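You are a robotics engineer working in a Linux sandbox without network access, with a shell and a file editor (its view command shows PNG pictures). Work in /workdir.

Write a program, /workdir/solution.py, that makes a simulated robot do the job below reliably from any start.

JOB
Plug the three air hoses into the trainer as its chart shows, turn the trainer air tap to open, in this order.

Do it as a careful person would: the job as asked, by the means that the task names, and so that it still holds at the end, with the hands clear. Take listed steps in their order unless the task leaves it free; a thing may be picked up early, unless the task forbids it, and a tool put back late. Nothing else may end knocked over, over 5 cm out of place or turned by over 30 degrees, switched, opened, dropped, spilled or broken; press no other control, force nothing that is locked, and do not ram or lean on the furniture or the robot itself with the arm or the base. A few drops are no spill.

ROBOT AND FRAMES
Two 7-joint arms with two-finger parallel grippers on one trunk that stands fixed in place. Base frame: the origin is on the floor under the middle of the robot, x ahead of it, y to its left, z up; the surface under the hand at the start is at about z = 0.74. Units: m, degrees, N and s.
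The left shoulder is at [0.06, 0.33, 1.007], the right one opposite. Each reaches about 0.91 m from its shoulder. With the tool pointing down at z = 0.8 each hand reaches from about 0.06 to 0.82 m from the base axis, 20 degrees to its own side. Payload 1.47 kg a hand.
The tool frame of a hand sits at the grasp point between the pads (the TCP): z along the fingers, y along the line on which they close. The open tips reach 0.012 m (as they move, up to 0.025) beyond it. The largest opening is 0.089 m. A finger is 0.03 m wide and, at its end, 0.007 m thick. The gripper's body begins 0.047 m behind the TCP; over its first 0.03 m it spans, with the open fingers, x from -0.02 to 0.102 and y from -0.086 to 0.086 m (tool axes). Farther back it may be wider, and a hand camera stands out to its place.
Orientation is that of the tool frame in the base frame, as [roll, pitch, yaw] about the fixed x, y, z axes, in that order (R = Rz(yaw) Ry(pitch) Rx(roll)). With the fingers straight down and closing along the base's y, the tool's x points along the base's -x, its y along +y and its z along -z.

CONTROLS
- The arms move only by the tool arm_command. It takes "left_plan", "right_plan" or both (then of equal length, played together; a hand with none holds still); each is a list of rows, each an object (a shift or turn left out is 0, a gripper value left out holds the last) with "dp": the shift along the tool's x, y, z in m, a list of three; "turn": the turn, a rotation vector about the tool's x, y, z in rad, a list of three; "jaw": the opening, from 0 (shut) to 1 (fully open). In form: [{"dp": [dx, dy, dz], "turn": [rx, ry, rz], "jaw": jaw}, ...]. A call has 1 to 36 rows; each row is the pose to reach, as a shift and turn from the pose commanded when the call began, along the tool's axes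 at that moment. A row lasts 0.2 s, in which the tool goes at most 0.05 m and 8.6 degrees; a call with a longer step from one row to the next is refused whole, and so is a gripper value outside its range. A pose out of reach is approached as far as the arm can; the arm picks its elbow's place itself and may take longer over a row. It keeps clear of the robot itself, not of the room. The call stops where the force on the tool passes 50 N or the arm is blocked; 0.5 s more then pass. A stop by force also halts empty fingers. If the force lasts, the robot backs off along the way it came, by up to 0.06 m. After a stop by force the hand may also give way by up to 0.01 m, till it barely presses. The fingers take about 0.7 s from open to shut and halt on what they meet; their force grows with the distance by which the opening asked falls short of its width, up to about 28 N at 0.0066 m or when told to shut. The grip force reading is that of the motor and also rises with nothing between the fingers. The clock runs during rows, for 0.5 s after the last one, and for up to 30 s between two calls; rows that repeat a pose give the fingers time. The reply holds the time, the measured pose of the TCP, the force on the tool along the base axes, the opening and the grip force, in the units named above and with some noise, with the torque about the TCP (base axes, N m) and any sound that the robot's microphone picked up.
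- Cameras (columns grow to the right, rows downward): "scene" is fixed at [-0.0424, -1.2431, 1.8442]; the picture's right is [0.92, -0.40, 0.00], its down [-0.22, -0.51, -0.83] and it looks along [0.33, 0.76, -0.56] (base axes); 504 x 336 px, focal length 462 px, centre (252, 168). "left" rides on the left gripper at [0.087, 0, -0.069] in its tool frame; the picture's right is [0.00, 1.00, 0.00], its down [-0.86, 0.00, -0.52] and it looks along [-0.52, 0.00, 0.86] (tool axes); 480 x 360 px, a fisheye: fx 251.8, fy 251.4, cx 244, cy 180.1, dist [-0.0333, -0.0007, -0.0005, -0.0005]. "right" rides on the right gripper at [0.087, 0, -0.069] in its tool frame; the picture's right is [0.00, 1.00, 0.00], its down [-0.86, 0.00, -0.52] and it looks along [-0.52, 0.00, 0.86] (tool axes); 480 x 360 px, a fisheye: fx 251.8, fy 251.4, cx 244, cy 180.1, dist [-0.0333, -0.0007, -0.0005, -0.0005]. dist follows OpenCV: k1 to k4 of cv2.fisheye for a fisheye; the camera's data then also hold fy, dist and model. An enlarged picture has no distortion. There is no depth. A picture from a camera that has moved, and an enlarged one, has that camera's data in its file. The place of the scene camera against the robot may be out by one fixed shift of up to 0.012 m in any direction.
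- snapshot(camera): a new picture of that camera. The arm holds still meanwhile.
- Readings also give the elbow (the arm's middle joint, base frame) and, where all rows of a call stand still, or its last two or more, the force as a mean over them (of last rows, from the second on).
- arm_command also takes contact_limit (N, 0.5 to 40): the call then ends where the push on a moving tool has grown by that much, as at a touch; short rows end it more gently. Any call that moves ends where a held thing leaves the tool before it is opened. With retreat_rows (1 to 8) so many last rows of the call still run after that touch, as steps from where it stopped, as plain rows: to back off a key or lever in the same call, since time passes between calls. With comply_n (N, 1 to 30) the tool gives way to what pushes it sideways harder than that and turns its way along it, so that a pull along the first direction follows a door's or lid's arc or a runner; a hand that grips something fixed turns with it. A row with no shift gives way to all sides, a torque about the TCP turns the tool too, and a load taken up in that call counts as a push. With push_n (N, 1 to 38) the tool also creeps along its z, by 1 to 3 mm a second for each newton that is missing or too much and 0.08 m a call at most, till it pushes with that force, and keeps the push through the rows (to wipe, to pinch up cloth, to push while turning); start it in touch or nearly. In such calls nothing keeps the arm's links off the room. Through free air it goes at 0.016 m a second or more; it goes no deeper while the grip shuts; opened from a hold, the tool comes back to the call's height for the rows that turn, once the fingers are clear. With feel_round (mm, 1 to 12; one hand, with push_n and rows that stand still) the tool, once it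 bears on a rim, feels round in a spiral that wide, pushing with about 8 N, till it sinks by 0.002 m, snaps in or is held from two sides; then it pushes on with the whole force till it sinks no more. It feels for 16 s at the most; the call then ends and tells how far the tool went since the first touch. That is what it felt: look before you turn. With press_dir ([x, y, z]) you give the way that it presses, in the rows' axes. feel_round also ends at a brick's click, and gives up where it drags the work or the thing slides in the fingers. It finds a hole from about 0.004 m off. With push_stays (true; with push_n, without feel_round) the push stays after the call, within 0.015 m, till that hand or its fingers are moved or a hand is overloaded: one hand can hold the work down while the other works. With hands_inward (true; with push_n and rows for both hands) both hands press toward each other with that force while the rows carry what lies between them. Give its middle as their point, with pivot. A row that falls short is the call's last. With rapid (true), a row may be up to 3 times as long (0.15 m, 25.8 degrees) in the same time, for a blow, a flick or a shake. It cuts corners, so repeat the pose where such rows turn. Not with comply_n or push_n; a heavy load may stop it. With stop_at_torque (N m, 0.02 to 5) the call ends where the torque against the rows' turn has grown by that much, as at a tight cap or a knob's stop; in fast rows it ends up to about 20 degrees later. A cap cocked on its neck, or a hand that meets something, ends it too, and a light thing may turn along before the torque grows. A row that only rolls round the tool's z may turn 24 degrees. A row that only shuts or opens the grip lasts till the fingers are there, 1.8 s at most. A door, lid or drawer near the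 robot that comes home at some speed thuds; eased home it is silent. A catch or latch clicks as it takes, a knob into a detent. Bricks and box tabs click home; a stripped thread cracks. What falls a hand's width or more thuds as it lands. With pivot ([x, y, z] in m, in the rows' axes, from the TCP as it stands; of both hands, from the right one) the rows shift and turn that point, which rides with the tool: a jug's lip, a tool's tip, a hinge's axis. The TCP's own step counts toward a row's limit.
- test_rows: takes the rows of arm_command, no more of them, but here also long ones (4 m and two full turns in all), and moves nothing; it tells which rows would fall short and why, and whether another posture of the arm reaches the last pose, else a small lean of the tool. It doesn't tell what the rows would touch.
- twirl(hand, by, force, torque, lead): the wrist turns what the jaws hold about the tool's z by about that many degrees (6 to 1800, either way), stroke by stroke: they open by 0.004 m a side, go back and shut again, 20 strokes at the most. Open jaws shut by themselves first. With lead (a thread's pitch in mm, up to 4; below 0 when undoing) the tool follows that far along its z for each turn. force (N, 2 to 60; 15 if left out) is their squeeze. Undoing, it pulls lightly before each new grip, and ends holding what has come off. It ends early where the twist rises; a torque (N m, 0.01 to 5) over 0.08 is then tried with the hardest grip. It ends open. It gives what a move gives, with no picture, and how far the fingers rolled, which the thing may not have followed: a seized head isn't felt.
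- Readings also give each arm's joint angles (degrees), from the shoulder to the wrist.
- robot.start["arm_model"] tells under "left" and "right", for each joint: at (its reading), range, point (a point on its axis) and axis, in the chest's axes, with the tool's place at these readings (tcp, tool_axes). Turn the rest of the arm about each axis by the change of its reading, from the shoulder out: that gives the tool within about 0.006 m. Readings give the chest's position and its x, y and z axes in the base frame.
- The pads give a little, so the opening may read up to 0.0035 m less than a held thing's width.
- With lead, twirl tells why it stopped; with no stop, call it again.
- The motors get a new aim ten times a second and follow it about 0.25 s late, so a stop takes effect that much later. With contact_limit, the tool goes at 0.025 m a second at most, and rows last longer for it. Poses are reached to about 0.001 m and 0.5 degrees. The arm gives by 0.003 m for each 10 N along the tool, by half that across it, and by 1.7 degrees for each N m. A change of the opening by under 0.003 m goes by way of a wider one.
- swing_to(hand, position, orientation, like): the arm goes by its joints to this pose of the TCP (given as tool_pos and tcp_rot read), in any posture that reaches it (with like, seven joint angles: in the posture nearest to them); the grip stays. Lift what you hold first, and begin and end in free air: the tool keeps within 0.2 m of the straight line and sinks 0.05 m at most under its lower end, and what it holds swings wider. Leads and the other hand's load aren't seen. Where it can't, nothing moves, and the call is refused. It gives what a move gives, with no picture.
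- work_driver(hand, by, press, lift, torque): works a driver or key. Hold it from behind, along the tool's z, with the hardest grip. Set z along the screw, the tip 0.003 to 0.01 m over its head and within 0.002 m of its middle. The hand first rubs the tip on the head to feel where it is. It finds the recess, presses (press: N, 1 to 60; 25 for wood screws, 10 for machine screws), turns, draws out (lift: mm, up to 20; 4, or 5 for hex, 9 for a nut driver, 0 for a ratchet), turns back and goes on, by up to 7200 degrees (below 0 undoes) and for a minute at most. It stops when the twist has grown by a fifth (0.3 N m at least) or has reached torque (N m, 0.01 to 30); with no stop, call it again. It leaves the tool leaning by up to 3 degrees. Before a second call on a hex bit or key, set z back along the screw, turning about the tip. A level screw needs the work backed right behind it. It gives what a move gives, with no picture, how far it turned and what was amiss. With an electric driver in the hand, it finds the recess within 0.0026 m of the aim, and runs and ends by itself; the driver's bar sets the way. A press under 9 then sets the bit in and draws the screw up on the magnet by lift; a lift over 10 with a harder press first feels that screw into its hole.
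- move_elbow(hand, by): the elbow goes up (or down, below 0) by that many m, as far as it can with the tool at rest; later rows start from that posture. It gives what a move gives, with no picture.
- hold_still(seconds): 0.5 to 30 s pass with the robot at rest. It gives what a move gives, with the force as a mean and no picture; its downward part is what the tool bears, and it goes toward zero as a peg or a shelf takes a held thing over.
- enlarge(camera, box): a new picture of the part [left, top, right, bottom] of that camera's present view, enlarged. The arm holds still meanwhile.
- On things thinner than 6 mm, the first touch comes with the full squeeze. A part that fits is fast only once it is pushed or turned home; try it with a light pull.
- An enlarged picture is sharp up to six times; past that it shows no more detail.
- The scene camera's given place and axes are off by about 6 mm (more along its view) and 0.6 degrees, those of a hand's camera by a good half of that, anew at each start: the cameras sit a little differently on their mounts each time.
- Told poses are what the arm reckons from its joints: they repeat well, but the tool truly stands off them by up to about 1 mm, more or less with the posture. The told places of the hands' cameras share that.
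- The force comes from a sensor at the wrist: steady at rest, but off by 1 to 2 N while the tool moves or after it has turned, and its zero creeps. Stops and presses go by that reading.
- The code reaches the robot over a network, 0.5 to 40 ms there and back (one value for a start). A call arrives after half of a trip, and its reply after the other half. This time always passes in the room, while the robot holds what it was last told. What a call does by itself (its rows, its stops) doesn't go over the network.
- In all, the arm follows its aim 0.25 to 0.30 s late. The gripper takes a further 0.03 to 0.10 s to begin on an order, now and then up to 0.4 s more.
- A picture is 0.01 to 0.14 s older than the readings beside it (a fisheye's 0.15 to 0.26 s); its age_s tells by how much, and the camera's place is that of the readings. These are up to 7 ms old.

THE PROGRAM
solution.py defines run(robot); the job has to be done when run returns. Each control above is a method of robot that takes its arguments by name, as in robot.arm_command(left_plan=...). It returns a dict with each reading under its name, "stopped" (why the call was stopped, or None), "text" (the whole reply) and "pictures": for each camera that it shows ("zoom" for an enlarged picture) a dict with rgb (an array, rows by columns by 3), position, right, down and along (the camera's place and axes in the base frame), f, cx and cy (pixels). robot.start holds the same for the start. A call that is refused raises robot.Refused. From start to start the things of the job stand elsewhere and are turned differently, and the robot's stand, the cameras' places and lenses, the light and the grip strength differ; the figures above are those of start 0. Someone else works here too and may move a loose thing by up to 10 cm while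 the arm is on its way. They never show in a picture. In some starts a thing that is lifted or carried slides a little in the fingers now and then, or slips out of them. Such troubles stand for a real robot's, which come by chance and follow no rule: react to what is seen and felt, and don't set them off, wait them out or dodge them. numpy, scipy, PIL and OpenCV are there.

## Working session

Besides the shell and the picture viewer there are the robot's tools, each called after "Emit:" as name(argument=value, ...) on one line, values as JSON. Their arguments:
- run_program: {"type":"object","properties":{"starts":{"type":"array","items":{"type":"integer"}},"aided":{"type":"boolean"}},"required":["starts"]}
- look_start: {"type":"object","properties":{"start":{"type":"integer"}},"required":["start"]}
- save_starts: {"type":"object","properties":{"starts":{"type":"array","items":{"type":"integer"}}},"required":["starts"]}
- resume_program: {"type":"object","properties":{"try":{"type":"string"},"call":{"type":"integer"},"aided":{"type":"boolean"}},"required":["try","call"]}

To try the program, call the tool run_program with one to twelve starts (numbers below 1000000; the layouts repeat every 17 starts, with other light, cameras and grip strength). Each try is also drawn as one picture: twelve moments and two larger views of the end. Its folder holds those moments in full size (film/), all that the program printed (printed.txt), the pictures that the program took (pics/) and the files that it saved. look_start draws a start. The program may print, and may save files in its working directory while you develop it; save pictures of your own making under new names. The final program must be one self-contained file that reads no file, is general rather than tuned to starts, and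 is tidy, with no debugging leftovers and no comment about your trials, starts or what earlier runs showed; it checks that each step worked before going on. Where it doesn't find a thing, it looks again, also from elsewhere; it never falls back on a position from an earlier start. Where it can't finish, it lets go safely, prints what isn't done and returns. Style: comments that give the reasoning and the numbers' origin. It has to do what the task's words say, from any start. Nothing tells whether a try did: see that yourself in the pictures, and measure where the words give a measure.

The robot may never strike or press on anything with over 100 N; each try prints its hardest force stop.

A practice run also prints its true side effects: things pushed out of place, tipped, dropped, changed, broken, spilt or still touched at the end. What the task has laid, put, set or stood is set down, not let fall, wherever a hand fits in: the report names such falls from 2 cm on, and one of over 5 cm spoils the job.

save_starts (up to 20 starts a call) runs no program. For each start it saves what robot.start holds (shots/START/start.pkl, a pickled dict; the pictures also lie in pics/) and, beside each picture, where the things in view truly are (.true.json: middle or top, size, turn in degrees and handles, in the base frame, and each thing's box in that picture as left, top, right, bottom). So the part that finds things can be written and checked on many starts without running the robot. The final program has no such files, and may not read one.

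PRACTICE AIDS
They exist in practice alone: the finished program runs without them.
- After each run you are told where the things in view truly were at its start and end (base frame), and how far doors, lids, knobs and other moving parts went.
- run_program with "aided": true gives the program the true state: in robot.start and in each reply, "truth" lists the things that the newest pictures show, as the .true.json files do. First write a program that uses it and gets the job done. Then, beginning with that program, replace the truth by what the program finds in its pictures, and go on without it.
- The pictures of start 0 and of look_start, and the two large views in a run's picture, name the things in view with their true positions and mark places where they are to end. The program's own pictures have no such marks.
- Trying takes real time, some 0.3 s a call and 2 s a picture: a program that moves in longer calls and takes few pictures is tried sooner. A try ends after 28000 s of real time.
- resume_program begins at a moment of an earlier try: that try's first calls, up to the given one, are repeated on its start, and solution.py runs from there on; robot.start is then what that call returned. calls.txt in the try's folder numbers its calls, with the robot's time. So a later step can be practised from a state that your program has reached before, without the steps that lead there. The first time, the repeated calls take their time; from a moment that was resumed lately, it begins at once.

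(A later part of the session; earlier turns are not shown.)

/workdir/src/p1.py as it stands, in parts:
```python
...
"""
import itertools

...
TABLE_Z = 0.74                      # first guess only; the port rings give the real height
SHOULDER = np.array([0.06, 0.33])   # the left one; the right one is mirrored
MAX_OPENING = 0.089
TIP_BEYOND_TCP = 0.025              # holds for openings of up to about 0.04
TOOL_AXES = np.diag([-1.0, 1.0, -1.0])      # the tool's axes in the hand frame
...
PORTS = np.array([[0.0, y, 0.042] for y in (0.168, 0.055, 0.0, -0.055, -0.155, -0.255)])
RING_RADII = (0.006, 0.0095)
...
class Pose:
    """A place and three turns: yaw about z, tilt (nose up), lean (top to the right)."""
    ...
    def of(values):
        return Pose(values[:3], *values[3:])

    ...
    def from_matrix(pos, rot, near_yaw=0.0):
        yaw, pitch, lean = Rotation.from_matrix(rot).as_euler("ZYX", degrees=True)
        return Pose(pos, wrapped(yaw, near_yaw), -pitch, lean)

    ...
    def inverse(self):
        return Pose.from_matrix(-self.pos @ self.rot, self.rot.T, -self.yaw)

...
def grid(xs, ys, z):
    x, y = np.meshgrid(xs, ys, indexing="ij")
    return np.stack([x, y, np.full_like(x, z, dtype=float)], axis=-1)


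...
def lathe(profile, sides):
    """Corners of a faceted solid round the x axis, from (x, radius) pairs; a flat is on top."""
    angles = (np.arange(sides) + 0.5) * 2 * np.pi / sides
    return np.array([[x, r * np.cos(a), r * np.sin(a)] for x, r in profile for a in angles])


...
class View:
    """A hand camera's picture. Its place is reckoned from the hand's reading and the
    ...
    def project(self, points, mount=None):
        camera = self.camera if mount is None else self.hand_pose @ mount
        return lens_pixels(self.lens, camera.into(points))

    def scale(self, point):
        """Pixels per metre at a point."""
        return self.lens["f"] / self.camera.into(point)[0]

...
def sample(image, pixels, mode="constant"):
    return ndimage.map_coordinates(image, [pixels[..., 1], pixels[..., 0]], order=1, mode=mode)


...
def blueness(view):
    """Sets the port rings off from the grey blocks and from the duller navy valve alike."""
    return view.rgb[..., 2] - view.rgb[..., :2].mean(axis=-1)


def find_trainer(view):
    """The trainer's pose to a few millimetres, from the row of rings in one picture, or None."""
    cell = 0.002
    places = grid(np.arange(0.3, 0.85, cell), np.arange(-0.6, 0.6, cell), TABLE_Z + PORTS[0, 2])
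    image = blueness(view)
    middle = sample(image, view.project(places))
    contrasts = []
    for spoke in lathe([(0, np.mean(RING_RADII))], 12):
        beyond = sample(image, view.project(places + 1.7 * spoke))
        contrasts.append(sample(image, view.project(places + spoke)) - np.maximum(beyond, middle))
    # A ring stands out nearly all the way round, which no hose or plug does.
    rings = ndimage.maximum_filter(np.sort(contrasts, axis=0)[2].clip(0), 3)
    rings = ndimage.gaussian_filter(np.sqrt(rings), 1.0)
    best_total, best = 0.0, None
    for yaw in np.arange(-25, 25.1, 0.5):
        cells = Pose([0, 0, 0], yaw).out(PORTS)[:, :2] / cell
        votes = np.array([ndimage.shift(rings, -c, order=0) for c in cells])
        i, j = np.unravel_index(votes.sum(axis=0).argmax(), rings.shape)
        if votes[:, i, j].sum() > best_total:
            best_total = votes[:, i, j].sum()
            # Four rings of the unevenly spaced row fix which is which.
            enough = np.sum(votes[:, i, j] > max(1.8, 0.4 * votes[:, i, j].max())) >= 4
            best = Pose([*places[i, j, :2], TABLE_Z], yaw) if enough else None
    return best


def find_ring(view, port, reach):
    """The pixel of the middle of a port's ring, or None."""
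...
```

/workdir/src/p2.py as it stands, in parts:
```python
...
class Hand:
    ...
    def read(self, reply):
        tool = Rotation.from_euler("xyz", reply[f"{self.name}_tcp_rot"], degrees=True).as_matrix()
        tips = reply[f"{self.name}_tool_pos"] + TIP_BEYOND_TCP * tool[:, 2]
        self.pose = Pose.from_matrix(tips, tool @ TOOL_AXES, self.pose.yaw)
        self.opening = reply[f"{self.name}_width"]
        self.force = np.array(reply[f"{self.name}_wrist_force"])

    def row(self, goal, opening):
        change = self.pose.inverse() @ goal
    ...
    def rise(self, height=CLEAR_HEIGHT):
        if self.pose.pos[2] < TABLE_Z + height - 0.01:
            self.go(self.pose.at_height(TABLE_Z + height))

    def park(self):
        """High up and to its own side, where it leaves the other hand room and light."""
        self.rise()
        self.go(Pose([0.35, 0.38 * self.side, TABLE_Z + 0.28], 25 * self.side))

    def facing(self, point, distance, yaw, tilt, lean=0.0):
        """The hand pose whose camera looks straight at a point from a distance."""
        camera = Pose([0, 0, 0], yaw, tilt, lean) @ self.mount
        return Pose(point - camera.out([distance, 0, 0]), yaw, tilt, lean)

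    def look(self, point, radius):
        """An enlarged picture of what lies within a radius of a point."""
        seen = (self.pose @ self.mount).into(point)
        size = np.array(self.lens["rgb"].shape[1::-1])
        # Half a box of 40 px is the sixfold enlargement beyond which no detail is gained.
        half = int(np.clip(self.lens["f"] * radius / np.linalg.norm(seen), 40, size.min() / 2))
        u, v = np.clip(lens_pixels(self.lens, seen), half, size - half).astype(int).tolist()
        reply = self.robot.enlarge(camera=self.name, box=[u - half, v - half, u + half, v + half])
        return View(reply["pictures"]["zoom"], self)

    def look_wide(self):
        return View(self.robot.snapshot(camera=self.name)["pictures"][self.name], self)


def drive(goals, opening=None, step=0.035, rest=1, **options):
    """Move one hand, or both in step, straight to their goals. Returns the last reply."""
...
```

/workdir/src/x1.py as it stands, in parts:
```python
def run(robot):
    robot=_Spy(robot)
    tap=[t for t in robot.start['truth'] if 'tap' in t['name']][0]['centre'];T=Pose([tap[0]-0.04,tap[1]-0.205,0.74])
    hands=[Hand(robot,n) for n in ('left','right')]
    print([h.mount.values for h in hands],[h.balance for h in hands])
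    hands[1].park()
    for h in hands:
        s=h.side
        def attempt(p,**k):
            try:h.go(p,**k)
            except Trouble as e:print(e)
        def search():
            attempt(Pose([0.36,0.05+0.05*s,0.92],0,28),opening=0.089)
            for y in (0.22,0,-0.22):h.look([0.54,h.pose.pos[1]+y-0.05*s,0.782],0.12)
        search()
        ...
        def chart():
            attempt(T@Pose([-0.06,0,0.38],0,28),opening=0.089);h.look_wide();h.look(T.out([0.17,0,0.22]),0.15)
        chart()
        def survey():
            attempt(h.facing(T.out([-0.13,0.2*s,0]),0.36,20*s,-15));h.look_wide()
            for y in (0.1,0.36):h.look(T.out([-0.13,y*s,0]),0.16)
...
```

View /workdir/runs/007_start3/film.png

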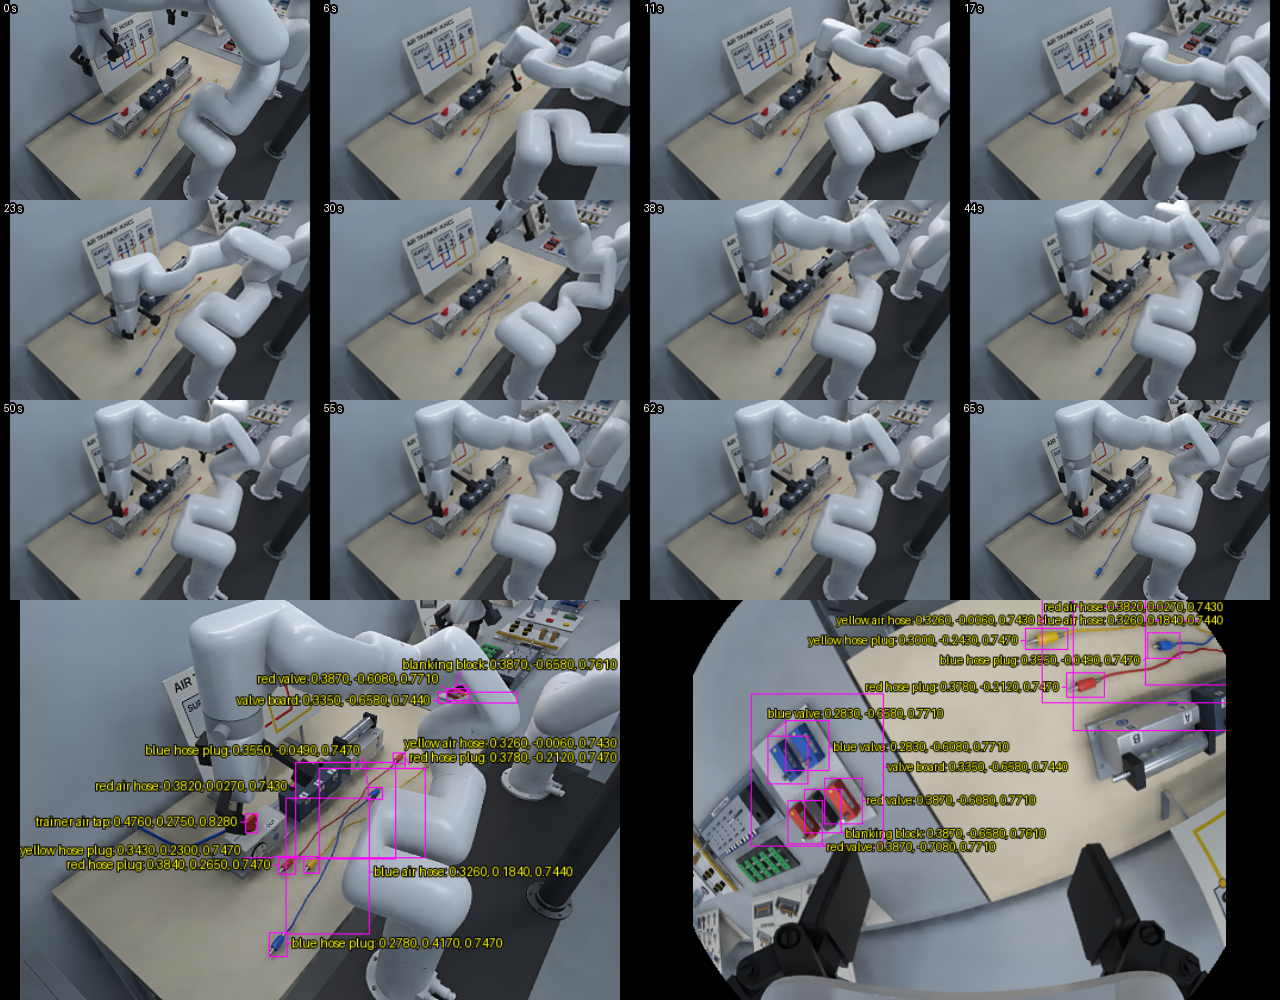

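```bash
cd /workdir && python3 - <<'E'
import pickle
for i in range(17):
    s=pickle.load(open(f'shots/{i}/start.pkl','rb'))
    print(i,s['left_tool_pos'],s['left_joint angles'],s['right_tool_pos'],s['right_joint angles'])
import pprint;pprint.pprint(s['arm_model'],width=200,compact=True)
E
cut -c1-420 runs/007_start10/moves.txt | sed -e 's/F \[.*\] w/w/' | cut -c1-150
```

```text
0 [0.3969, 0.2372, 1.1113] [59.2, -30.0, -31.7, 116.2, -15.1, 90.0, -148.7] [0.3822, -0.0842, 1.1325] [43.9, -12.8, -5.6, 103.2, -1.3, 89.6, -141.5]
1 [0.3706, 0.1256, 1.1612] [53.3, -18.6, -15.4, 102.9, -4.8, 94.9, -141.8] [0.3672, -0.1363, 1.1046] [58.0, -23.5, -20.0, 115.7, -7.8, 86.7, -140.0]
2 [0.3375, 0.1972, 1.1214] [68.0, -37.5, -27.1, 119.8, -16.3, 94.5, -135.5] [0.366, -0.1388, 1.1473] [61.2, -22.5, -21.8, 107.4, -8.2, 93.6, -139.6]
3 [0.4621, 0.3547, 1.1233] [-76.7, -29.0, 54.0, 104.3, 23.1, 93.6, 155.2] [0.4568, -0.07, 1.1278] [28.4, 0.7, 4.8, 89.7, 0.0, 89.7, -146.9]
4 [0.3569, 0.1622, 1.1007] [70.4, -31.5, -29.4, 119.5, -14.8, 88.6, -134.8] [0.3592, -0.1562, 1.0911] [57.9, -27.7, -20.9, 120.8, -9.6, 85.4, -140.0]
5 [0.3919, 0.2464, 1.1041] [67.7, -35.4, -37.0, 118.1, -20.4, 91.4, -144.3] [0.3698, -0.129, 1.0894] [56.8, -22.5, -18.9, 117.6, -7.2, 83.7, -140.0]
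6 [0.3692, 0.1305, 1.1186] [46.9, -20.8, -11.0, 112.3, -3.9, 88.2, -143.2] [0.3562, -0.1627, 1.1258] [68.6, -30.0, -27.5, 114.8, -13.3, 92.2, -136.2]
7 [0.3572, 0.2942, 1.1051] [64.8, -46.4, -34.7, 123.2, -24.6, 97.1, -143.9] [0.3176, -0.0431, 1.1488] [43.9, -15.8, 3.4, 103.2, 0.9, 92.6, -132.8]
8 [0.3697, 0.1284, 1.151] [52.6, -19.4, -15.1, 105.4, -5.0, 93.5, -141.9] [0.3309, -0.2097, 1.1412] [64.4, -37.9, -24.7, 117.3, -15.0, 97.8, -137.6]
9 [0.3313, 0.2088, 1.1842] [68.6, -35.3, -25.9, 107.6, -15.1, 104.4, -136.8] [0.3835, -0.0815, 1.1446] [41.2, -11.8, -3.2, 100.2, -0.6, 91.5, -141.8]
10 [0.4126, 0.2099, 1.087] [86.7, -36.6, -48.3, 116.0, -26.4, 90.3, -135.4] [0.3625, -0.1482, 1.1783] [57.4, -21.6, -19.1, 101.8, -7.0, 98.7, -141.5]
11 [0.4012, 0.2311, 1.0874] [83.9, -40.9, -46.0, 118.4, -28.0, 92.2, -135.1] [0.3697, -0.1276, 1.1403] [58.5, -20.6, -19.5, 107.5, -6.7, 92.0, -140.2]
12 [0.4688, 0.2229, 1.0865] [117.7, -58.4, -59.0, 104.1, -49.7, 107.3, -122.8] [0.3831, -0.0814, 1.1343] [41.6, -12.3, -3.5, 102.4, -0.7, 89.9, -141.8]
13 [0.3978, 0.2371, 1.18] [88.3, -36.6, -44.0, 100.4, -25.6, 106.0, -137.0] [0.3615, -0.15, 1.1178] [57.2, -25.5, -19.6, 115.0, -8.4, 89.2, -140.5]
14 [0.3294, 0.2121, 1.1756] [73.5, -38.3, -28.3, 109.8, -17.6, 104.3, -133.9] [0.3873, -0.0583, 1.1162] [34.8, -9.7, 4.3, 102.8, 0.7, 86.8, -141.0]
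15 [0.3936, 0.2431, 1.1068] [74.4, -37.6, -40.3, 117.0, -23.3, 93.1, -140.8] [0.3852, -0.0723, 1.1138] [38.6, -11.8, -0.2, 105.3, 0.0, 86.4, -141.5]
16 [0.3734, 0.2731, 1.1357] [49.9, -33.7, -26.1, 115.6, -14.1, 95.3, -153.5] [0.5287, -0.0748, 1.1143] [6.3, 14.0, 27.1, 76.8, -6.3, 90.7, -147.3]
{'left': {'at': [49.9, -33.66, -26.05, 115.57, -14.07, 95.3, -153.49],
          'axis': [[0.0, 0.0, -1.0], [0.7649, 0.6441, 0.0], [0.357, -0.424, -0.8324], [0.4517, 0.8583, -0.2434], [-0.8916, 0.4438, -0.0899], [0.4457, 0.8952, -0.0013], [0.0029, 0.0001, 1.0]],
          'point': [[0.06, 0.33, 0.0], [0.06, 0.33, 0.0], [-0.0446, 0.4542, 0.2439], [-0.0017, 0.439, 0.27], [0.3061, 0.307, 0.3757], [0.3061, 0.307, 0.3757], [0.3739, 0.2731, 0.2785]],
          'range': [[-175.0, 175.0], [-116.0, 118.0], [-175.0, 175.0], [-3.0, 181.0], [-175.0, 175.0], [-95.0, 178.0], [-175.0, 175.0]],
          'slides': [False, False, False, False, False, False, False],
          'tcp': [0.3734, 0.2731, 0.1287],
          'tool_axes': [[-1.0, -0.0008, 0.0029], [-0.0008, 1.0, 0.0], [-0.0029, -0.0001, -1.0]]},
 'right': {'at': [6.35, 13.96, 27.11, 76.84, -6.29, 90.66, -147.3],
           'axis': [[0.0, 0.0, 1.0], [-0.1105, 0.9939, 0.0], [0.2398, 0.0267, 0.9705], [-0.5379, 0.8358, 0.1099], [0.8416, 0.54, 0.0119], [-0.5401, 0.8416, 0.0005], [0.0001, 0.0006, -1.0]],
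           'point': [[0.06, -0.33, 0.0], [0.06, -0.33, 0.0], [0.1303, -0.3222, 0.2843], [0.1727, -0.2934, 0.2731], [0.4647, -0.1161, 0.3542], [0.4647, -0.1161, 0.3542], [0.5287, -0.075, 0.2572]],
           'range': [[-175.0, 175.0], [-116.0, 118.0], [-175.0, 175.0], [-3.0, 181.0], [-175.0, 175.0], [-95.0, 178.0], [-175.0, 175.0]],
           'slides': [False, False, False, False, False, False, False],
           'tcp': [0.5287, -0.0749, 0.1074],
           'tool_axes': [[-1.0, 0.0002, -0.0001], [0.0002, 1.0, 0.0006], [0.0001, 0.0006, -1.0]]}}
1 3.0 arm_c right 9 {} [0.3499, -0.3802, 1.0452] [179.8, 0.1, 154.9] w 0.0889 0.1 q [37.7, -46.3, -32.6, 135.2, -22.9, 86.3, -139.5] ["right joints al
2 4.9 arm_c left 7 {} [0.3478, 0.0998, 0.942] [-179.9, 27.8, -180.0] w 0.0889 0.1 q [79.8, -35.2, -30.2, 154.3, -52.7, 50.9, -95.7] ["left joints allo
6 7.1 arm_c left 4 {} [0.3651, 0.0416, 0.8997] [179.6, 28.3, 170.0] w 0.0889 0.1 q [83.7, -17.7, -35.9, 149.9, -55.8, 33.5, -98.0] ["left joints allow
8 8.9 arm_c left 6 {} [0.4532, 0.019, 0.8897] [-179.9, 4.8, -180.0] w 0.0889 0.0 q [87.6, 13.2, -50.2, 120.7, 9.8, 47.3, -147.9] ["left joints allow a
10 10.7 arm_c left 6 {} [0.4086, -0.0298, 0.9019] [159.9, 15.1, 179.6] w 0.0889 0.0 q [102.1, 23.8, -52.3, 110.0, -6.0, 62.0, -123.4] ["left joints al
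12 12.7 arm_c left 7 {} [0.4076, 0.0688, 0.9012] [-159.7, 15.1, -179.7] w 0.0889 0.1 q [94.8, -27.0, -64.8, 150.4, -37.1, 22.2, -122.5] ["left joints 
14 14.5 arm_c left 6 {} [0.448, 0.127, 0.8987] [179.9, 4.6, -175.0] w 0.0889 0.1 q [106.3, -14.2, -75.7, 133.0, -22.1, 48.9, -130.0] ["left joints all
16 16.7 arm_c left 8 {} [0.4042, 0.071, 0.8939] [-179.9, 25.1, -144.9] w 0.0889 0.1 q [96.2, -4.9, -48.5, 135.8, -38.1, 50.6, -71.8] ["left joints all
18 18.5 arm_c left 6 {} [0.4476, 0.0745, 0.9176] [179.9, 10.0, -125.2] w 0.0889 0.1 q [90.1, 4.1, -53.4, 122.9, -8.1, 55.2, -83.7] ["left joints allow
20 20.9 arm_c left 9 {} [0.3947, 0.3195, 0.8938] [-179.9, 0.4, -154.9] w 0.0889 0.0 q [67.0, -43.5, -60.9, 147.7, -42.3, 64.0, -119.0] ["left joints a
21 22.6 arm_c left 4 {} [0.3946, 0.3195, 0.8937] [-179.9, 0.2, -154.9] w 0.036 0.0 q [67.1, -43.5, -61.1, 147.6, -42.1, 64.1, -119.2] ["left joints al
23 24.2 arm_c left 4 {} [0.3946, 0.3195, 0.8937] [-179.9, 0.2, -154.9] w 0.0241 0.1 q [67.1, -43.5, -61.1, 147.6, -42.1, 64.1, -119.2] ["left joints a
25 26.1 arm_c left 6 {} [0.5057, 0.441, 0.8951] [179.9, -0.3, -140.1] w 0.0241 0.1 q [86.1, -34.8, -91.5, 123.0, -39.7, 62.9, -124.8] ["left joints al
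26 27.8 arm_c left 4 {} [0.5056, 0.4407, 0.8951] [179.8, 0.0, -140.0] w 0.0301 0.0 q [85.9, -34.6, -91.3, 123.3, -39.9, 62.6, -124.6] ["left joints al
28 31.6 arm_c left 16 {} [0.4144, 0.0203, 1.1437] [-179.8, 28.0, 180.0] w 0.0889 0.1 q [92.0, -19.9, -33.3, 111.4, -36.2, 72.7, -114.0] ["left joints 
31 34.2 arm_c left 10 {} [0.3226, 0.2077, 0.9964] [179.9, -15.0, -159.8] w 0.0889 0.0 q [79.9, -44.9, -48.1, 135.7, -18.4, 85.6, -113.7] ["left joints
35 36.4 arm_c left 7 {} [0.3502, 0.3805, 1.0447] [-179.7, 0.0, -154.9] w 0.0889 0.1 q [61.0, -60.3, -42.6, 133.2, -36.2, 97.1, -123.7] ["left joints a
36 39.5 arm_c right 13 {} [0.3472, 0.0001, 0.9406] [-179.7, 27.8, -179.8] w 0.0889 0.0 q [52.2, -13.0, 5.0, 141.1, -34.5, 41.7, -98.7] ["right joints 
40 40.9 arm_c right 3 {} [0.3662, -0.002, 0.9009] [180.0, 28.2, -169.8] w 0.0889 0.1 q [49.4, -8.9, 1.6, 145.5, -41.3, 27.5, -104.7] ["right joints al
42 42.7 arm_c right 6 {} [0.4546, 0.02, 0.8909] [179.9, 4.6, 179.7] w 0.0889 0.0 q [45.3, 13.2, -2.9, 114.4, -3.2, 48.9, -135.1] ["right joints allow 
44 44.5 arm_c right 6 {} [0.41, -0.0306, 0.903] [160.0, 15.2, 180.0] w 0.0889 0.0 q [44.8, -8.6, -4.6, 147.2, 17.1, 17.9, -157.8] ["right joints allow
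46 46.5 arm_c right 7 {} [0.4103, 0.0692, 0.9033] [-160.1, 14.8, 180.0] w 0.0889 0.0 q [53.0, 22.2, 5.8, 99.5, -26.2, 70.8, -107.4] ["right joints all
48 48.9 arm_c right 9 {} [0.4498, -0.1818, 0.9] [180.0, 5.5, 175.1] w 0.0889 0.0 q [30.5, -8.2, -8.6, 138.9, -5.3, 44.5, -149.5] ["right joints allow 
50 51.1 arm_c right 8 {} [0.4046, -0.128, 0.8958] [-179.8, 24.9, 145.1] w 0.0889 0.2 q [27.9, -11.3, 12.5, 144.6, -31.8, 44.5, -82.2] ["right joints a
52 52.9 arm_c right 6 {} [0.4475, -0.1304, 0.9182] [-180.0, 10.0, 125.1] w 0.0889 0.1 q [24.9, -3.5, 6.6, 129.8, -11.9, 53.6, -86.5] ["right joints al
54 54.9 arm_c right 7 {} [0.3946, -0.2801, 0.8948] [-179.9, -0.1, 155.0] w 0.0889 0.0 q [20.5, -20.3, -11.8, 149.4, -5.2, 50.7, -142.3] ["right joints
55 56.6 arm_c right 4 {} [0.3947, -0.2801, 0.8949] [-179.9, -0.1, 155.0] w 0.0357 0.1 q [20.5, -20.3, -11.8, 149.4, -5.3, 50.8, -142.3] ["right joints
57 58.2 arm_c right 4 {} [0.3947, -0.28, 0.8948] [-179.9, -0.1, 155.0] w 0.0234 0.0 q [20.5, -20.3, -11.8, 149.4, -5.3, 50.8, -142.3] ["right joints a
59 60.0 arm_c right 6 {} [0.5065, -0.4006, 0.8949] [-179.8, -0.3, 139.9] w 0.0234 0.1 q [13.1, 2.2, -22.2, 127.1, 1.1, 51.3, -149.7] ["right joints al
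60 61.6 arm_c right 4 {} [0.5064, -0.4004, 0.895] [-179.9, 0.2, 139.9] w 0.0297 0.0 q [13.2, 1.8, -22.2, 127.6, 0.6, 50.6, -149.3] ["right joints allo
62 65.4 arm_c right 16 {} [0.4141, 0.0193, 1.1441] [179.7, 28.0, 179.9] w 0.0889 0.2 q [36.1, -10.7, 15.9, 106.7, -20.4, 66.8, -122.5] ["right joints 
65 68.0 arm_c right 10 {} [0.325, -0.1688, 0.997] [179.9, -15.3, 160.0] w 0.0889 0.0 q [32.1, -23.6, -7.5, 133.9, 8.1, 80.5, -136.6] ["right joints al
69 70.2 arm_c right 8 {} [0.3499, -0.3806, 1.046] [-179.8, 0.2, 154.8] w 0.0889 0.0 q [19.1, -39.9, -20.7, 135.8, -13.4, 82.3, -150.1] ["right joints 
```

```bash
cd /workdir && cat > lg.py <<'E'
import sys,pickle,time,glob,os
src=''.join(open(f).read() for f in sorted(glob.glob('/workdir/src/p*.py')))
exec(compile(src,'all','exec'),globals())
from PIL import Image,ImageDraw
np.set_printoptions(precision=4,suppress=True,linewidth=190)
class H:pass
def load(run):
    out=[];hands={}
    with open(f'/workdir/runs/{run}/log.pkl','rb') as f:
        while True:
            try:d=pickle.load(f)
            except EOFError:break
            h=H();h.name=d['name'];h.side=1 if h.name=='left' else -1;h.pose=Pose.of(d['pose']);h.mount=Pose.of(d['mount']);h.balance=d['balance'];h.opening=d['w']
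            h.trainer=None if d['trainer'] is None else Pose.of(d['trainer'])
            v=View(d['pic'],h);v.tag=d['tag'];v.truth=d['truth'];v.n=d['n'];v.w=d['w'];v.name=h.name;out.append(v)
    return out
def true_trainer(run):
    import json;i=int(run.split('start')[1])%17
    for c in ('left','scene','right'):
        for t in json.load(open(f'/workdir/shots/{i}/pics/000_{c}.true.json'))['things']:
            if 'tap' in t['name']:return Pose([t['centre'][0]-0.04,t['centre'][1]-0.205,0.74])
def sheet(ims,cols,size=320,labels=None,out='/workdir/v/a.png',flip=True):
    ims=[Image.fromarray(np.ascontiguousarray(i[::-1,::-1] if flip else i)) for i in ims];ims=[i.resize((size,int(size*i.height/i.width)),Image.LANCZOS) for i in ims]
    h=max(i.height for i in ims);M=Image.new('RGB',(cols*size,-(-len(ims)//cols)*h))
    for k,i in enumerate(ims):
        if labels:ImageDraw.Draw(i).text((2,2),str(labels[k]),fill=(255,0,255))
        M.paste(i,(k%cols*size,k//cols*h))
    M.save(out)
def show(V,cols,size=320):sheet([v.lens['rgb'] for v in V],cols,size,[f'{v.n} {v.name} {v.tag}' for v in V])
def dots(im,px,col=(0,255,0)):
    for u in np.reshape(px,(-1,2)):cv2.circle(im,tuple((u.clip(-999,999)*16).astype(int)),16,col,-1,cv2.LINE_AA,4)
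    return im
E
python3 - <<'E'
from lg import *
V=load('007_start5');show([v for v in V if v.name=='right'][1:],6,266)
E
```

```text
(no output)
```

View /workdir/v/a.png

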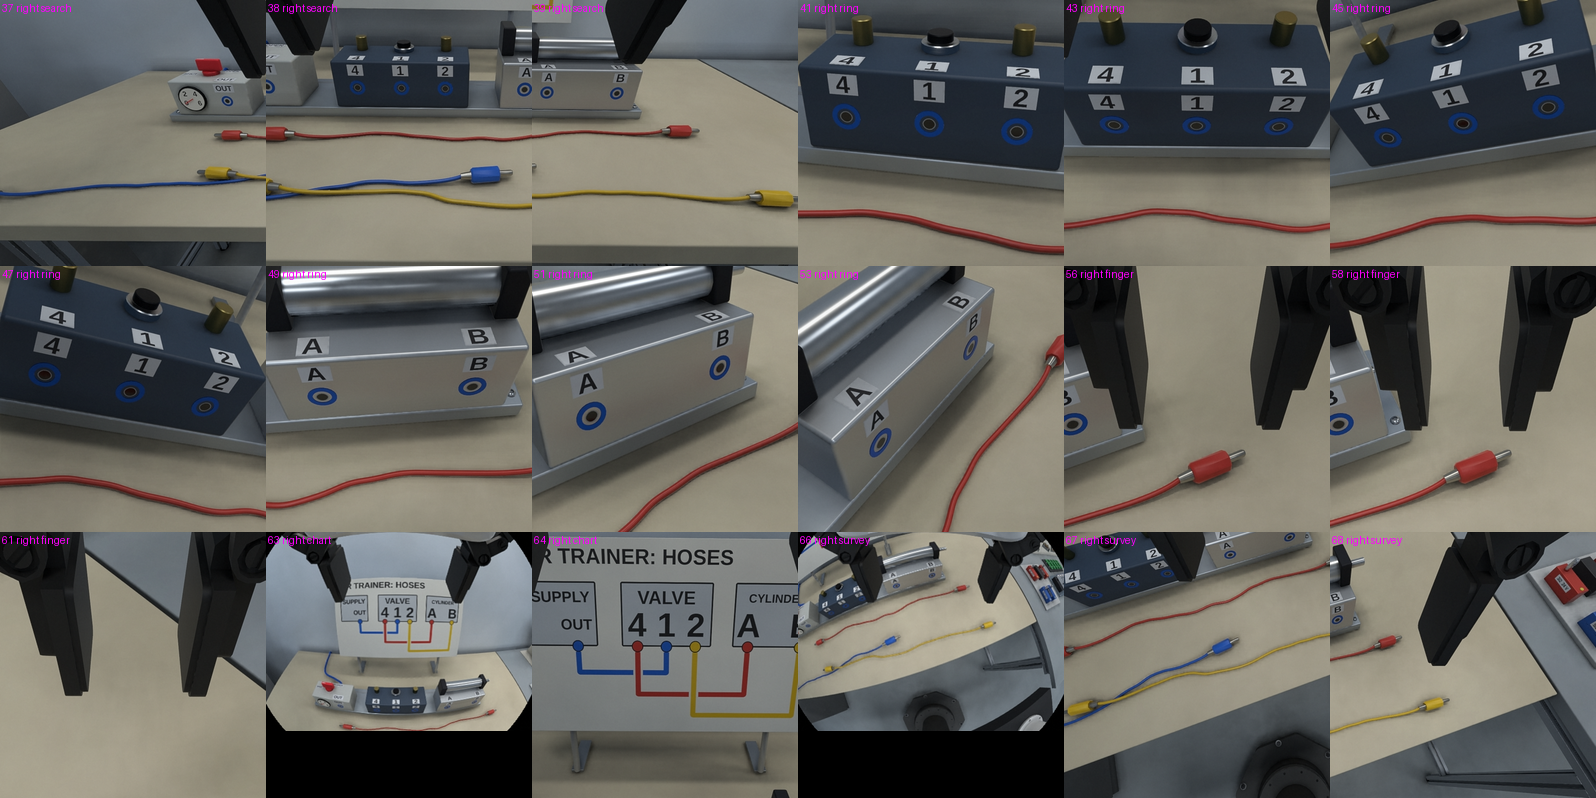

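```bash
cd /workdir && python3 - <<'E'
s=open('src/p1.py').read()
a=s.index('def find_trainer');b=s.index('    best_total, best = 0.0, None')
s=s[:a]+'''def ring_contrast(view, places):
    """How well a port ring that faces the robot shows at each place."""
    image = blueness(view)
    middle = sample(image, view.project(places))
    contrasts = []
    for spoke in lathe([(0, np.mean(RING_RADII))], 12):
        beyond = sample(image, view.project(places + 1.7 * spoke), "nearest")
        contrasts.append(sample(image, view.project(places + spoke)) - np.maximum(beyond, middle))
    # A ring stands out nearly all the way round, which no hose or plug does.
    return np.sort(contrasts, axis=0)[2].clip(0)


def find_trainer(views):
    """The trainer's pose to a centimetre, from its row of rings, or None."""
    cell = 0.002
    places = grid(np.arange(0.3, 0.85, cell), np.arange(-0.6, 0.6, cell), TABLE_Z + PORTS[0, 2])
    rings = np.max([ring_contrast(view, places) for view in views], axis=0)
    rings = ndimage.gaussian_filter(np.sqrt(ndimage.maximum_filter(rings, 5)), 1.0)
'''+s[b:]
open('src/p1.py','w').write(s)
E
cat > t7.py <<'E'
from lg import *
res={}
for run in ['007_start%d'%i for i in (0,3,5,9,10,13)]:
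    V=load(run);T=true_trainer(run)
    for name in ('left','right'):
        t0=time.time();tr=find_trainer([v for v in V if v.name==name and v.tag=='search']);t1=time.time()
        O=[(v,j,u) for v in V if v.name==name and v.tag=='ring' for j,q in enumerate(PORTS) if (u:=find_ring(v,T@Pose(q),0.02)) is not None]
        m0=O[0][0].hand.mount.values
        f=lambda x:np.concatenate([(v.project(Pose.of(T.values[:4]+x[6:]).out(PORTS[j]),Pose.of(m0+x[:6]))-u)/v.scale(T.out(PORTS[j]))*1e3 for v,j,u in O])
        s=least_squares(f,np.zeros(10),x_scale=[.001]*3+[1]*3+[.001]*3+[1])
        print(run,name,None if tr is None else ((tr.values-T.values)[[0,1,3]]*[1e3,1e3,1]).round(1),round(t1-t0,1),len(O),(s.x*([1e3]*3+[1]*3+[1e3]*3+[1])).round(2),s.fun.std().round(2))
        res[run,name]=m0+s.x[:6]
pickle.dump(res,open('v/mounts.pkl','wb'))
E
python3 t7.py
```

```text
007_start0 left [6. 0. 0.] 2.6 18 [-3.77  1.65 -0.02 -0.32 -0.17 -0.15 -0.57  1.58 -1.83  0.17] 0.51
007_start0 right [-6. -2.  1.] 2.8 18 [-3.63  1.06  5.28 -0.37  0.38 -0.1  -0.9   0.37 -1.08  0.3 ] 0.36
007_start3 left [-4.  2.  0.] 3.3 18 [ 3.05 -0.72 -3.24 -0.02  0.14 -0.01 -0.65  0.57 -1.02 -0.04] 0.08
007_start3 right [-6.  2.  0.] 2.5 18 [ 2.2  -5.92 -2.08  0.97  0.17  1.32 -2.19 -0.33 -1.02 -0.1 ] 0.62
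007_start5 left [ 4. -2.  0.] 3.3 18 [-1.39 -0.69  1.19  0.01 -0.3   0.19  0.16 -0.25 -0.14 -0.09] 0.29
007_start5 right [12.  0.  0.] 3.8 18 [-1.53  1.21 -2.11 -0.74 -0.71 -1.   -0.14 -0.31 -0.99 -0.01] 0.46
007_start9 left [2. 2. 0.] 3.0 18 [-0.75 -0.94  0.78 -0.14 -0.58  0.16 -0.47  0.02 -1.59 -0.01] 0.4
007_start9 right [-6.   2.  -0.5] 3.8 18 [-1.37 -1.07  4.31 -1.39  0.04 -1.06  0.27 -1.86 -2.24 -0.07] 0.64
007_start10 left [-6.  0.  0.] 3.2 18 [ 6.28  1.37 -3.38 -0.46 -0.36 -0.33 -0.66  0.22 -0.01  0.04] 0.18
007_start10 right [ 0.  6. -1.] 3.7 18 [-0.89 -3.85  5.85  0.04 -0.36 -0.72 -1.09  0.26 -0.52  0.3 ] 0.3
007_start13 left [-12.    0.   -0.5] 3.9 18 [ 3.    6.5  -2.15 -0.48  0.46 -0.51 -2.07  1.65 -1.22 -0.17] 0.77
007_start13 right [ 2. -2. -1.] 3.8 18 [ 0.65  7.65 -6.21 -3.25  0.29 -3.11 -0.27 -1.38 -1.93 -0.19] 0.68
```

```bash
cd /workdir && cat > t8.py <<'E'
from lg import *
NOM=Pose([-0.087,0,0.094],0,-58.84,0)
def told(v):
    l=v.lens;return Pose.from_matrix(l['position'],np.transpose([l['along'],l['right'],l['down']]),v.hand_pose.yaw)@NOM.inverse()
for run in ['007_start%d'%i for i in (0,3,5,9,10,13)]:
    V=load(run);T=true_trainer(run)
    for name in ('left','right'):
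        W=[v for v in V if v.name==name and v.tag=='ring']
        O=[(v,j,u) for v in W for j,q in enumerate(PORTS) if (u:=find_ring(v,T@Pose(q),0.02)) is not None]
        for v in W:v.a=v.hand_pose.values;v.b=told(v).values
        if run=='007_start13':
            for v in W:print('   ',((v.b-v.a)*([1e3]*3+[1]*3)).round(2))
        m0=NOM.values;out=[]
        for k,kr in ((0,0),(0,1),(1,1),(-1,1),(0.5,1)):
            for v in W:v.hand_pose=Pose.of(v.a+(v.b-v.a)*([k]*3+[kr]*3))
            f=lambda x:np.concatenate([(v.project(Pose.of(T.values[:4]+x[6:]).out(PORTS[j]),Pose.of(m0+x[:6]))-u)/v.scale(T.out(PORTS[j]))*1e3 for v,j,u in O])
            s=least_squares(f,np.zeros(10),x_scale=[.001]*3+[1]*3+[.001]*3+[1]);out.append(s.fun.std().round(2))
            if run=='007_start13' and (k,kr)==(0,0):print(s.fun.reshape(-1,2).T.round(1))
        print(run,name,out)
E
python3 t8.py
```

```text
007_start0 left [np.float64(0.51), np.float64(0.5), np.float64(0.47), np.float64(0.54), np.float64(0.48)]
007_start0 right [np.float64(0.36), np.float64(0.36), np.float64(0.34), np.float64(0.43), np.float64(0.35)]
007_start3 left [np.float64(0.08), np.float64(0.08), np.float64(0.13), np.float64(0.1), np.float64(0.1)]
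007_start3 right [np.float64(0.62), np.float64(0.62), np.float64(0.6), np.float64(0.64), np.float64(0.61)]
007_start5 left [np.float64(0.29), np.float64(0.29), np.float64(0.35), np.float64(0.31), np.float64(0.31)]
007_start5 right [np.float64(0.46), np.float64(0.47), np.float64(0.45), np.float64(0.54), np.float64(0.45)]
007_start9 left [np.float64(0.4), np.float64(0.35), np.float64(0.23), np.float64(0.51), np.float64(0.29)]
007_start9 right [np.float64(0.64), np.float64(0.62), np.float64(0.63), np.float64(0.62), np.float64(0.63)]
007_start10 left [np.float64(0.18), np.float64(0.18), np.float64(0.2), np.float64(0.25), np.float64(0.18)]
007_start10 right [np.float64(0.3), np.float64(0.3), np.float64(0.35), np.float64(0.27), np.float64(0.32)]
    [-0.86 -1.36  0.23 -0.06 -0.08  0.05]
    [-0.67 -0.9  -0.06  0.02 -0.04  0.01]
    [-0.62 -0.94  0.01 -0.03 -0.06  0.08]
    [-0.8  -0.94 -0.22 -0.05 -0.12  0.04]
    [-0.53 -1.28  0.08 -0.06 -0.08  0.1 ]
    [-0.71 -1.08  0.11  0.01 -0.01  0.1 ]
    [-0.75 -0.85  0.02  0.01 -0.    0.11]
[[-0.6 -0.9 -1.2 -0.5 -0.5 -0.5  1.   1.1  1.3  0.9  0.6  0.4 -0.6 -0.6  0.   0.4 -0.2 -0.2]
 [-1.  -1.1 -1.1 -0.4 -0.5 -0.6  1.3  1.4  1.4  0.5  0.5  0.4 -0.3 -0.3 -0.6 -0.4  0.3  0.6]]
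007_start13 left [np.float64(0.77), np.float64(0.76), np.float64(0.74), np.float64(0.8), np.float64(0.74)]
    [ 0.39  0.36 -0.54 -0.01 -0.07  0.13]
    [ 1.01  0.53 -0.59 -0.01 -0.11  0.08]
    [ 0.76  0.32 -0.89 -0.   -0.04  0.04]
    [ 1.04  0.7  -0.75 -0.   -0.09  0.09]
    [ 1.06  0.18 -0.76 -0.04 -0.04 -0.01]
    [ 0.76  0.55 -0.82  0.01 -0.08  0.01]
    [ 0.84  0.33 -0.81  0.01 -0.1  -0.01]
[[-0.1 -0.6 -0.7  1.5  0.8  0.9  0.7 -0.2 -0.6 -0.6 -0.4  0.4 -0.3 -0.7 -0.4  0.8 -0.9  0.6]
 [-0.8 -0.8 -0.7 -0.2 -0.4 -0.5 -0.2 -0.1  0.   1.6  1.3  1.1 -0.4 -0.4  0.1 -0.1  0.5  0.1]]
007_start13 right [np.float64(0.68), np.float64(0.69), np.float64(0.66), np.float64(0.74), np.float64(0.67)]
```

```bash
cd /workdir && python3 - <<'E'
from lg import *
for run in ['007_start%d'%i for i in (0,3,5,9,10,13)]:
    V=load(run)
    for name in ('left','right'):
        print(run,name,[v.lens.get('age_s') for v in V if v.name==name and v.tag=='ring'])
print({k:v for k,v in V[5].lens.items() if k!='rgb'})
E
```

```text
007_start0 left [0.241, 0.225, 0.242, 0.23, 0.247, 0.242, 0.229]
007_start0 right [0.216, 0.213, 0.22, 0.211, 0.226, 0.204, 0.224]
007_start3 left [0.19, 0.181, 0.173, 0.17, 0.187, 0.169, 0.194]
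007_start3 right [0.245, 0.216, 0.233, 0.215, 0.232, 0.239, 0.223]
007_start5 left [0.163, 0.169, 0.183, 0.172, 0.172, 0.183, 0.163]
007_start5 right [0.164, 0.154, 0.177, 0.168, 0.186, 0.176, 0.176]
007_start9 left [0.193, 0.199, 0.183, 0.18, 0.197, 0.173, 0.19]
007_start9 right [0.22, 0.217, 0.234, 0.222, 0.205, 0.204, 0.234]
007_start10 left [0.153, 0.173, 0.162, 0.152, 0.151, 0.184, 0.18]
007_start10 right [0.163, 0.173, 0.182, 0.192, 0.168, 0.18, 0.18]
007_start13 left [0.201, 0.2, 0.202, 0.195, 0.194, 0.214, 0.213]
007_start13 right [0.246, 0.255, 0.243, 0.254, 0.25, 0.26, 0.249]
{'position': array([0.3584, 0.0594, 0.9212]), 'right': array([ 0.1724,  0.985 , -0.0023]), 'down': array([ 0.5051, -0.0864,  0.8588]), 'along': array([ 0.8457, -0.1492, -0.5124]), 'f': 762.6, 'cx': 239.8, 'cy': 243.5, 'age_s': 0.201}
```

```bash
cd /workdir && python3 - <<'E'
s=open('src/p2.py').read()
a=s.index('    def park(self):');b=s.index('    def facing')
s=s[:a]+'''    def park(self):
        """High up and to its own side, where it leaves the other hand room and light."""
        self.rise()
        place = Pose([0.35, 0.38 * self.side, TABLE_Z + 0.28], 25 * self.side)
        drive({self: place})
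        # The elbow wanders in straight moves, until it is in the way; a swing sets it back.
        if np.abs(self.joints - PARK_JOINTS).max() > 20:
            angles = Rotation.from_matrix(place.rot @ TOOL_AXES).as_euler("xyz", degrees=True)
            with contextlib.suppress(self.robot.Refused):
                self.read(self.robot.swing_to(
                    hand=self.name, position=place.out([0, 0, TIP_BEYOND_TCP]).tolist(),
                    orientation=angles.tolist(), like=PARK_JOINTS))

'''+s[b:]
s=s.replace('''        self.force = np.array(reply[f"{self.name}_wrist_force"])
''','''        self.force = np.array(reply[f"{self.name}_wrist_force"])
        self.joints = np.array(reply[f"{self.name}_joint angles"])
''')
s=s.replace('''    def look(self, point, radius):
        """An enlarged picture of what lies within a radius of a point."""
''','''    def settle(self):
        """A picture is up to 0.26 s older than its readings, so the arm must have come to rest."""
        self.read(self.robot.hold_still(seconds=0.6))

    def look(self, point, radius):
        """An enlarged picture of what lies within a radius of a point."""
        self.settle()
''')
s=s.replace('''    def look_wide(self):
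''','''    def look_wide(self):
        self.settle()
''')
open('src/p2.py','w').write(s)
s=open('src/p1.py').read()
s=s.replace("import itertools","import contextlib\nimport itertools")
s=s.replace("MAX_OPENING = 0.089\n","PARK_JOINTS = [8, -37, -13, 136, -8, 81, -156]     # either arm: elbow up and a little outward\nMAX_OPENING = 0.089\n")
open('src/p1.py','w').write(s)
s=open('src/x1.py').read()
s=s.replace("    hands[1].park()\n","    hands[1].park();hands[0].park()\n").replace("        search()\n","").replace("        survey()\n","")
s=s.replace(";h.look(T.out([0.17,0,0.22]),0.15)","")
s=s.replace("print([h.mount.values for h in hands],[h.balance for h in hands])","")
open('src/x1.py','w').write(s)
E
cat src/p1.py src/p2.py src/dbg.py src/x1.py > solution.py; python3 -c "import solution"
```

```text
(no output)
```

Emit:
run_program(starts=[3,12,13,22], aided=true)

```text
start 3: the program ran to its end; ended at 97 s after 76 calls; force stops 0; side effects: none; picture: runs/008_start3/film.png
truly, at the start (base frame, m): blue air hose middle [0.326, 0.184, 0.744]; blue hose plug middle [0.278, 0.417, 0.747], turned 6.0 degrees; blue hose plug middle [0.355, -0.049, 0.747], turned -5.0 degrees; red air hose middle [0.382, 0.027, 0.743]; red hose plug middle [0.384, 0.265, 0.747], turned -1.0 degrees; red hose plug middle [0.378, -0.212, 0.747], turned -1.0 degrees; yellow air hose middle [0.326, -0.006, 0.743]; yellow hose plug middle [0.343, 0.23, 0.747], turned 2.0 degrees; yellow hose plug middle [0.3, -0.243, 0.747], turned -5.0 degrees; trainer air tap middle [0.476, 0.275, 0.828], turned to -0.0 degrees (shut 0.0, open 90.0)
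truly, at the end (base frame, m): blue air hose middle [0.326, 0.184, 0.744]; blue hose plug middle [0.278, 0.417, 0.747], turned 6.0 degrees; blue hose plug middle [0.355, -0.049, 0.747], turned -5.0 degrees; red air hose middle [0.382, 0.027, 0.743]; red hose plug middle [0.384, 0.265, 0.747], turned -1.0 degrees; red hose plug middle [0.378, -0.212, 0.747], turned -1.0 degrees; yellow air hose middle [0.326, -0.006, 0.743]; yellow hose plug middle [0.343, 0.23, 0.747], turned 2.0 degrees; yellow hose plug middle [0.3, -0.243, 0.747], turned -5.0 degrees; trainer air tap middle [0.476, 0.275, 0.828], turned to -0.0 degrees (shut 0.0, open 90.0); red valve middle [0.387, -0.608, 0.771], turned -90.0 degrees; blue valve middle [0.283, -0.608, 0.771], turned -90.0 degrees; blanking block middle [0.387, -0.658, 0.761], turned -90.0 degrees; blue valve middle [0.283, -0.658, 0.771], turned -90.0 degrees; valve board middle [0.335, -0.658, 0.744], turned -90.0 degrees; red valve middle [0.387, -0.708, 0.771], turned -90.0 degrees
truly, parts that move: trainer air tap turns from 0 (shut) to 90 (open) degrees: -0 at the start, -0 to -0 on the way, -0 at the end; gauge needle turns from 0 (shut) to 243 (open) degrees: -0 at the start, -0 to -0 on the way, -0 at the end

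start 12: the program ran to its end; ended at 94 s after 75 calls; force stops 0; side effects: none; picture: runs/008_start12/film.png
truly, at the start (base frame, m): blue air hose middle [0.565, 0.174, 0.743]; blue hose plug middle [0.57, 0.413, 0.747], turned -1.0 degrees; blue hose plug middle [0.559, -0.065, 0.747], turned -1.0 degrees; red air hose middle [0.515, 0.055, 0.743]; red hose plug middle [0.539, 0.293, 0.747], turned -6.0 degrees; red hose plug middle [0.488, -0.182, 0.747], turned -6.0 degrees; yellow air hose middle [0.46, -0.077, 0.743]; yellow hose plug middle [0.434, 0.161, 0.747], turned 6.0 degrees; yellow hose plug middle [0.483, -0.315, 0.747], turned 6.0 degrees; trainer air tap middle [0.626, 0.225, 0.828], turned to -0.0 degrees (shut 0.0, open 90.0)
truly, at the end (base frame, m): blue air hose middle [0.565, 0.174, 0.743]; blue hose plug middle [0.57, 0.413, 0.747], turned -1.0 degrees; blue hose plug middle [0.559, -0.065, 0.747], turned -1.0 degrees; red air hose middle [0.515, 0.055, 0.743]; red hose plug middle [0.539, 0.293, 0.747], turned -6.0 degrees; red hose plug middle [0.488, -0.182, 0.747], turned -6.0 degrees; yellow air hose middle [0.46, -0.077, 0.743]; yellow hose plug middle [0.434, 0.161, 0.747], turned 6.0 degrees; yellow hose plug middle [0.483, -0.315, 0.747], turned 6.0 degrees; trainer air tap middle [0.626, 0.225, 0.828], turned to -0.0 degrees (shut 0.0, open 90.0); blue valve middle [0.433, -0.658, 0.771], turned -90.0 degrees; red valve middle [0.537, -0.658, 0.771], turned -90.0 degrees; blue valve middle [0.433, -0.708, 0.771], turned -90.0 degrees
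truly, parts that move: trainer air tap turns from 0 (shut) to 90 (open) degrees: -0 at the start, -0 to -0 on the way, -0 at the end; gauge needle turns from 0 (shut) to 243 (open) degrees: -0 at the start, -0 to -0 on the way, -0 at the end

start 13: the program ran to its end; ended at 95 s after 76 calls; force stops 0; side effects: none; picture: runs/008_start13/film.png
truly, at the start (base frame, m): blue air hose middle [0.481, 0.144, 0.743]; blue hose plug middle [0.493, 0.382, 0.747], turned -1.0 degrees; blue hose plug middle [0.428, -0.086, 0.747], turned -21.0 degrees; red air hose middle [0.533, 0.035, 0.745]; red hose plug middle [0.55, 0.273, 0.747], turned -3.0 degrees; red hose plug middle [0.47, -0.191, 0.747], turned -29.0 degrees; yellow air hose middle [0.493, -0.126, 0.743]; yellow hose plug middle [0.496, 0.11, 0.747], turned 6.0 degrees; yellow hose plug middle [0.483, -0.364, 0.747], turned -1.0 degrees; trainer air tap middle [0.626, 0.225, 0.828], turned to -0.0 degrees (shut 0.0, open 90.0)
truly, at the end (base frame, m): blue air hose middle [0.481, 0.144, 0.743]; blue hose plug middle [0.493, 0.382, 0.747], turned -1.0 degrees; blue hose plug middle [0.428, -0.086, 0.747], turned -21.0 degrees; red air hose middle [0.533, 0.035, 0.745]; red hose plug middle [0.55, 0.273, 0.747], turned -3.0 degrees; red hose plug middle [0.47, -0.191, 0.747], turned -29.0 degrees; yellow air hose middle [0.493, -0.126, 0.743]; yellow hose plug middle [0.496, 0.11, 0.747], turned 6.0 degrees; yellow hose plug middle [0.483, -0.364, 0.747], turned -1.0 degrees; trainer air tap middle [0.626, 0.225, 0.828], turned to -0.0 degrees (shut 0.0, open 90.0); blue valve middle [0.433, -0.658, 0.771], turned -90.0 degrees; red valve middle [0.537, -0.658, 0.771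], turned -90.0 degrees; blue valve middle [0.433, -0.708, 0.771], turned -90.0 degrees
truly, parts that move: trainer air tap turns from 0 (shut) to 90 (open) degrees: -0 at the start, -0 to -0 on the way, -0 at the end; gauge needle turns from 0 (shut) to 243 (open) degrees: -0 at the start, -0 to -0 on the way, -0 at the end

start 22: the program ran to its end; ended at 98 s after 76 calls; force stops 0; side effects: none; picture: runs/008_start22/film.png
truly, at the start (base frame, m): blue air hose middle [0.477, 0.208, 0.743]; blue hose plug middle [0.445, 0.444, 0.747], turned 7.0 degrees; blue hose plug middle [0.507, -0.03, 0.747], turned 7.0 degrees; red air hose middle [0.587, -0.024, 0.743]; red hose plug middle [0.58, 0.215, 0.747], turned 1.0 degrees; red hose plug middle [0.591, -0.263, 0.747], turned 1.0 degrees; yellow air hose middle [0.475, -0.049, 0.743]; yellow hose plug middle [0.487, 0.19, 0.748], turned -4.0 degrees; yellow hose plug middle [0.462, -0.288, 0.747], turned -3.0 degrees; trainer air tap middle [0.676, 0.275, 0.828], turned to -0.0 degrees (shut 0.0, open 90.0)
truly, at the end (base frame, m): blue air hose middle [0.477, 0.208, 0.743]; blue hose plug middle [0.445, 0.444, 0.747], turned 7.0 degrees; blue hose plug middle [0.507, -0.03, 0.747], turned 7.0 degrees; red air hose middle [0.587, -0.024, 0.743]; red hose plug middle [0.58, 0.215, 0.747], turned 1.0 degrees; red hose plug middle [0.591, -0.263, 0.747], turned 1.0 degrees; yellow air hose middle [0.475, -0.049, 0.743]; yellow hose plug middle [0.487, 0.19, 0.748], turned -4.0 degrees; yellow hose plug middle [0.462, -0.288, 0.747], turned -3.0 degrees; trainer air tap middle [0.676, 0.275, 0.828], turned to -0.0 degrees (shut 0.0, open 90.0); blue valve middle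 [0.483, -0.608, 0.771], turned -90.0 degrees; blue valve middle [0.483, -0.658, 0.771], turned -90.0 degrees; red valve middle [0.587, -0.608, 0.771], turned -90.0 degrees; valve board middle [0.535, -0.658, 0.744], turned -90.0 degrees
truly, parts that move: trainer air tap turns from 0 (shut) to 90 (open) degrees: -0 at the start, -0 to -0 on the way, -0 at the end; gauge needle turns from 0 (shut) to 243 (open) degrees: -0 at the start, -0 to -0 on the way, -0 at the end
```

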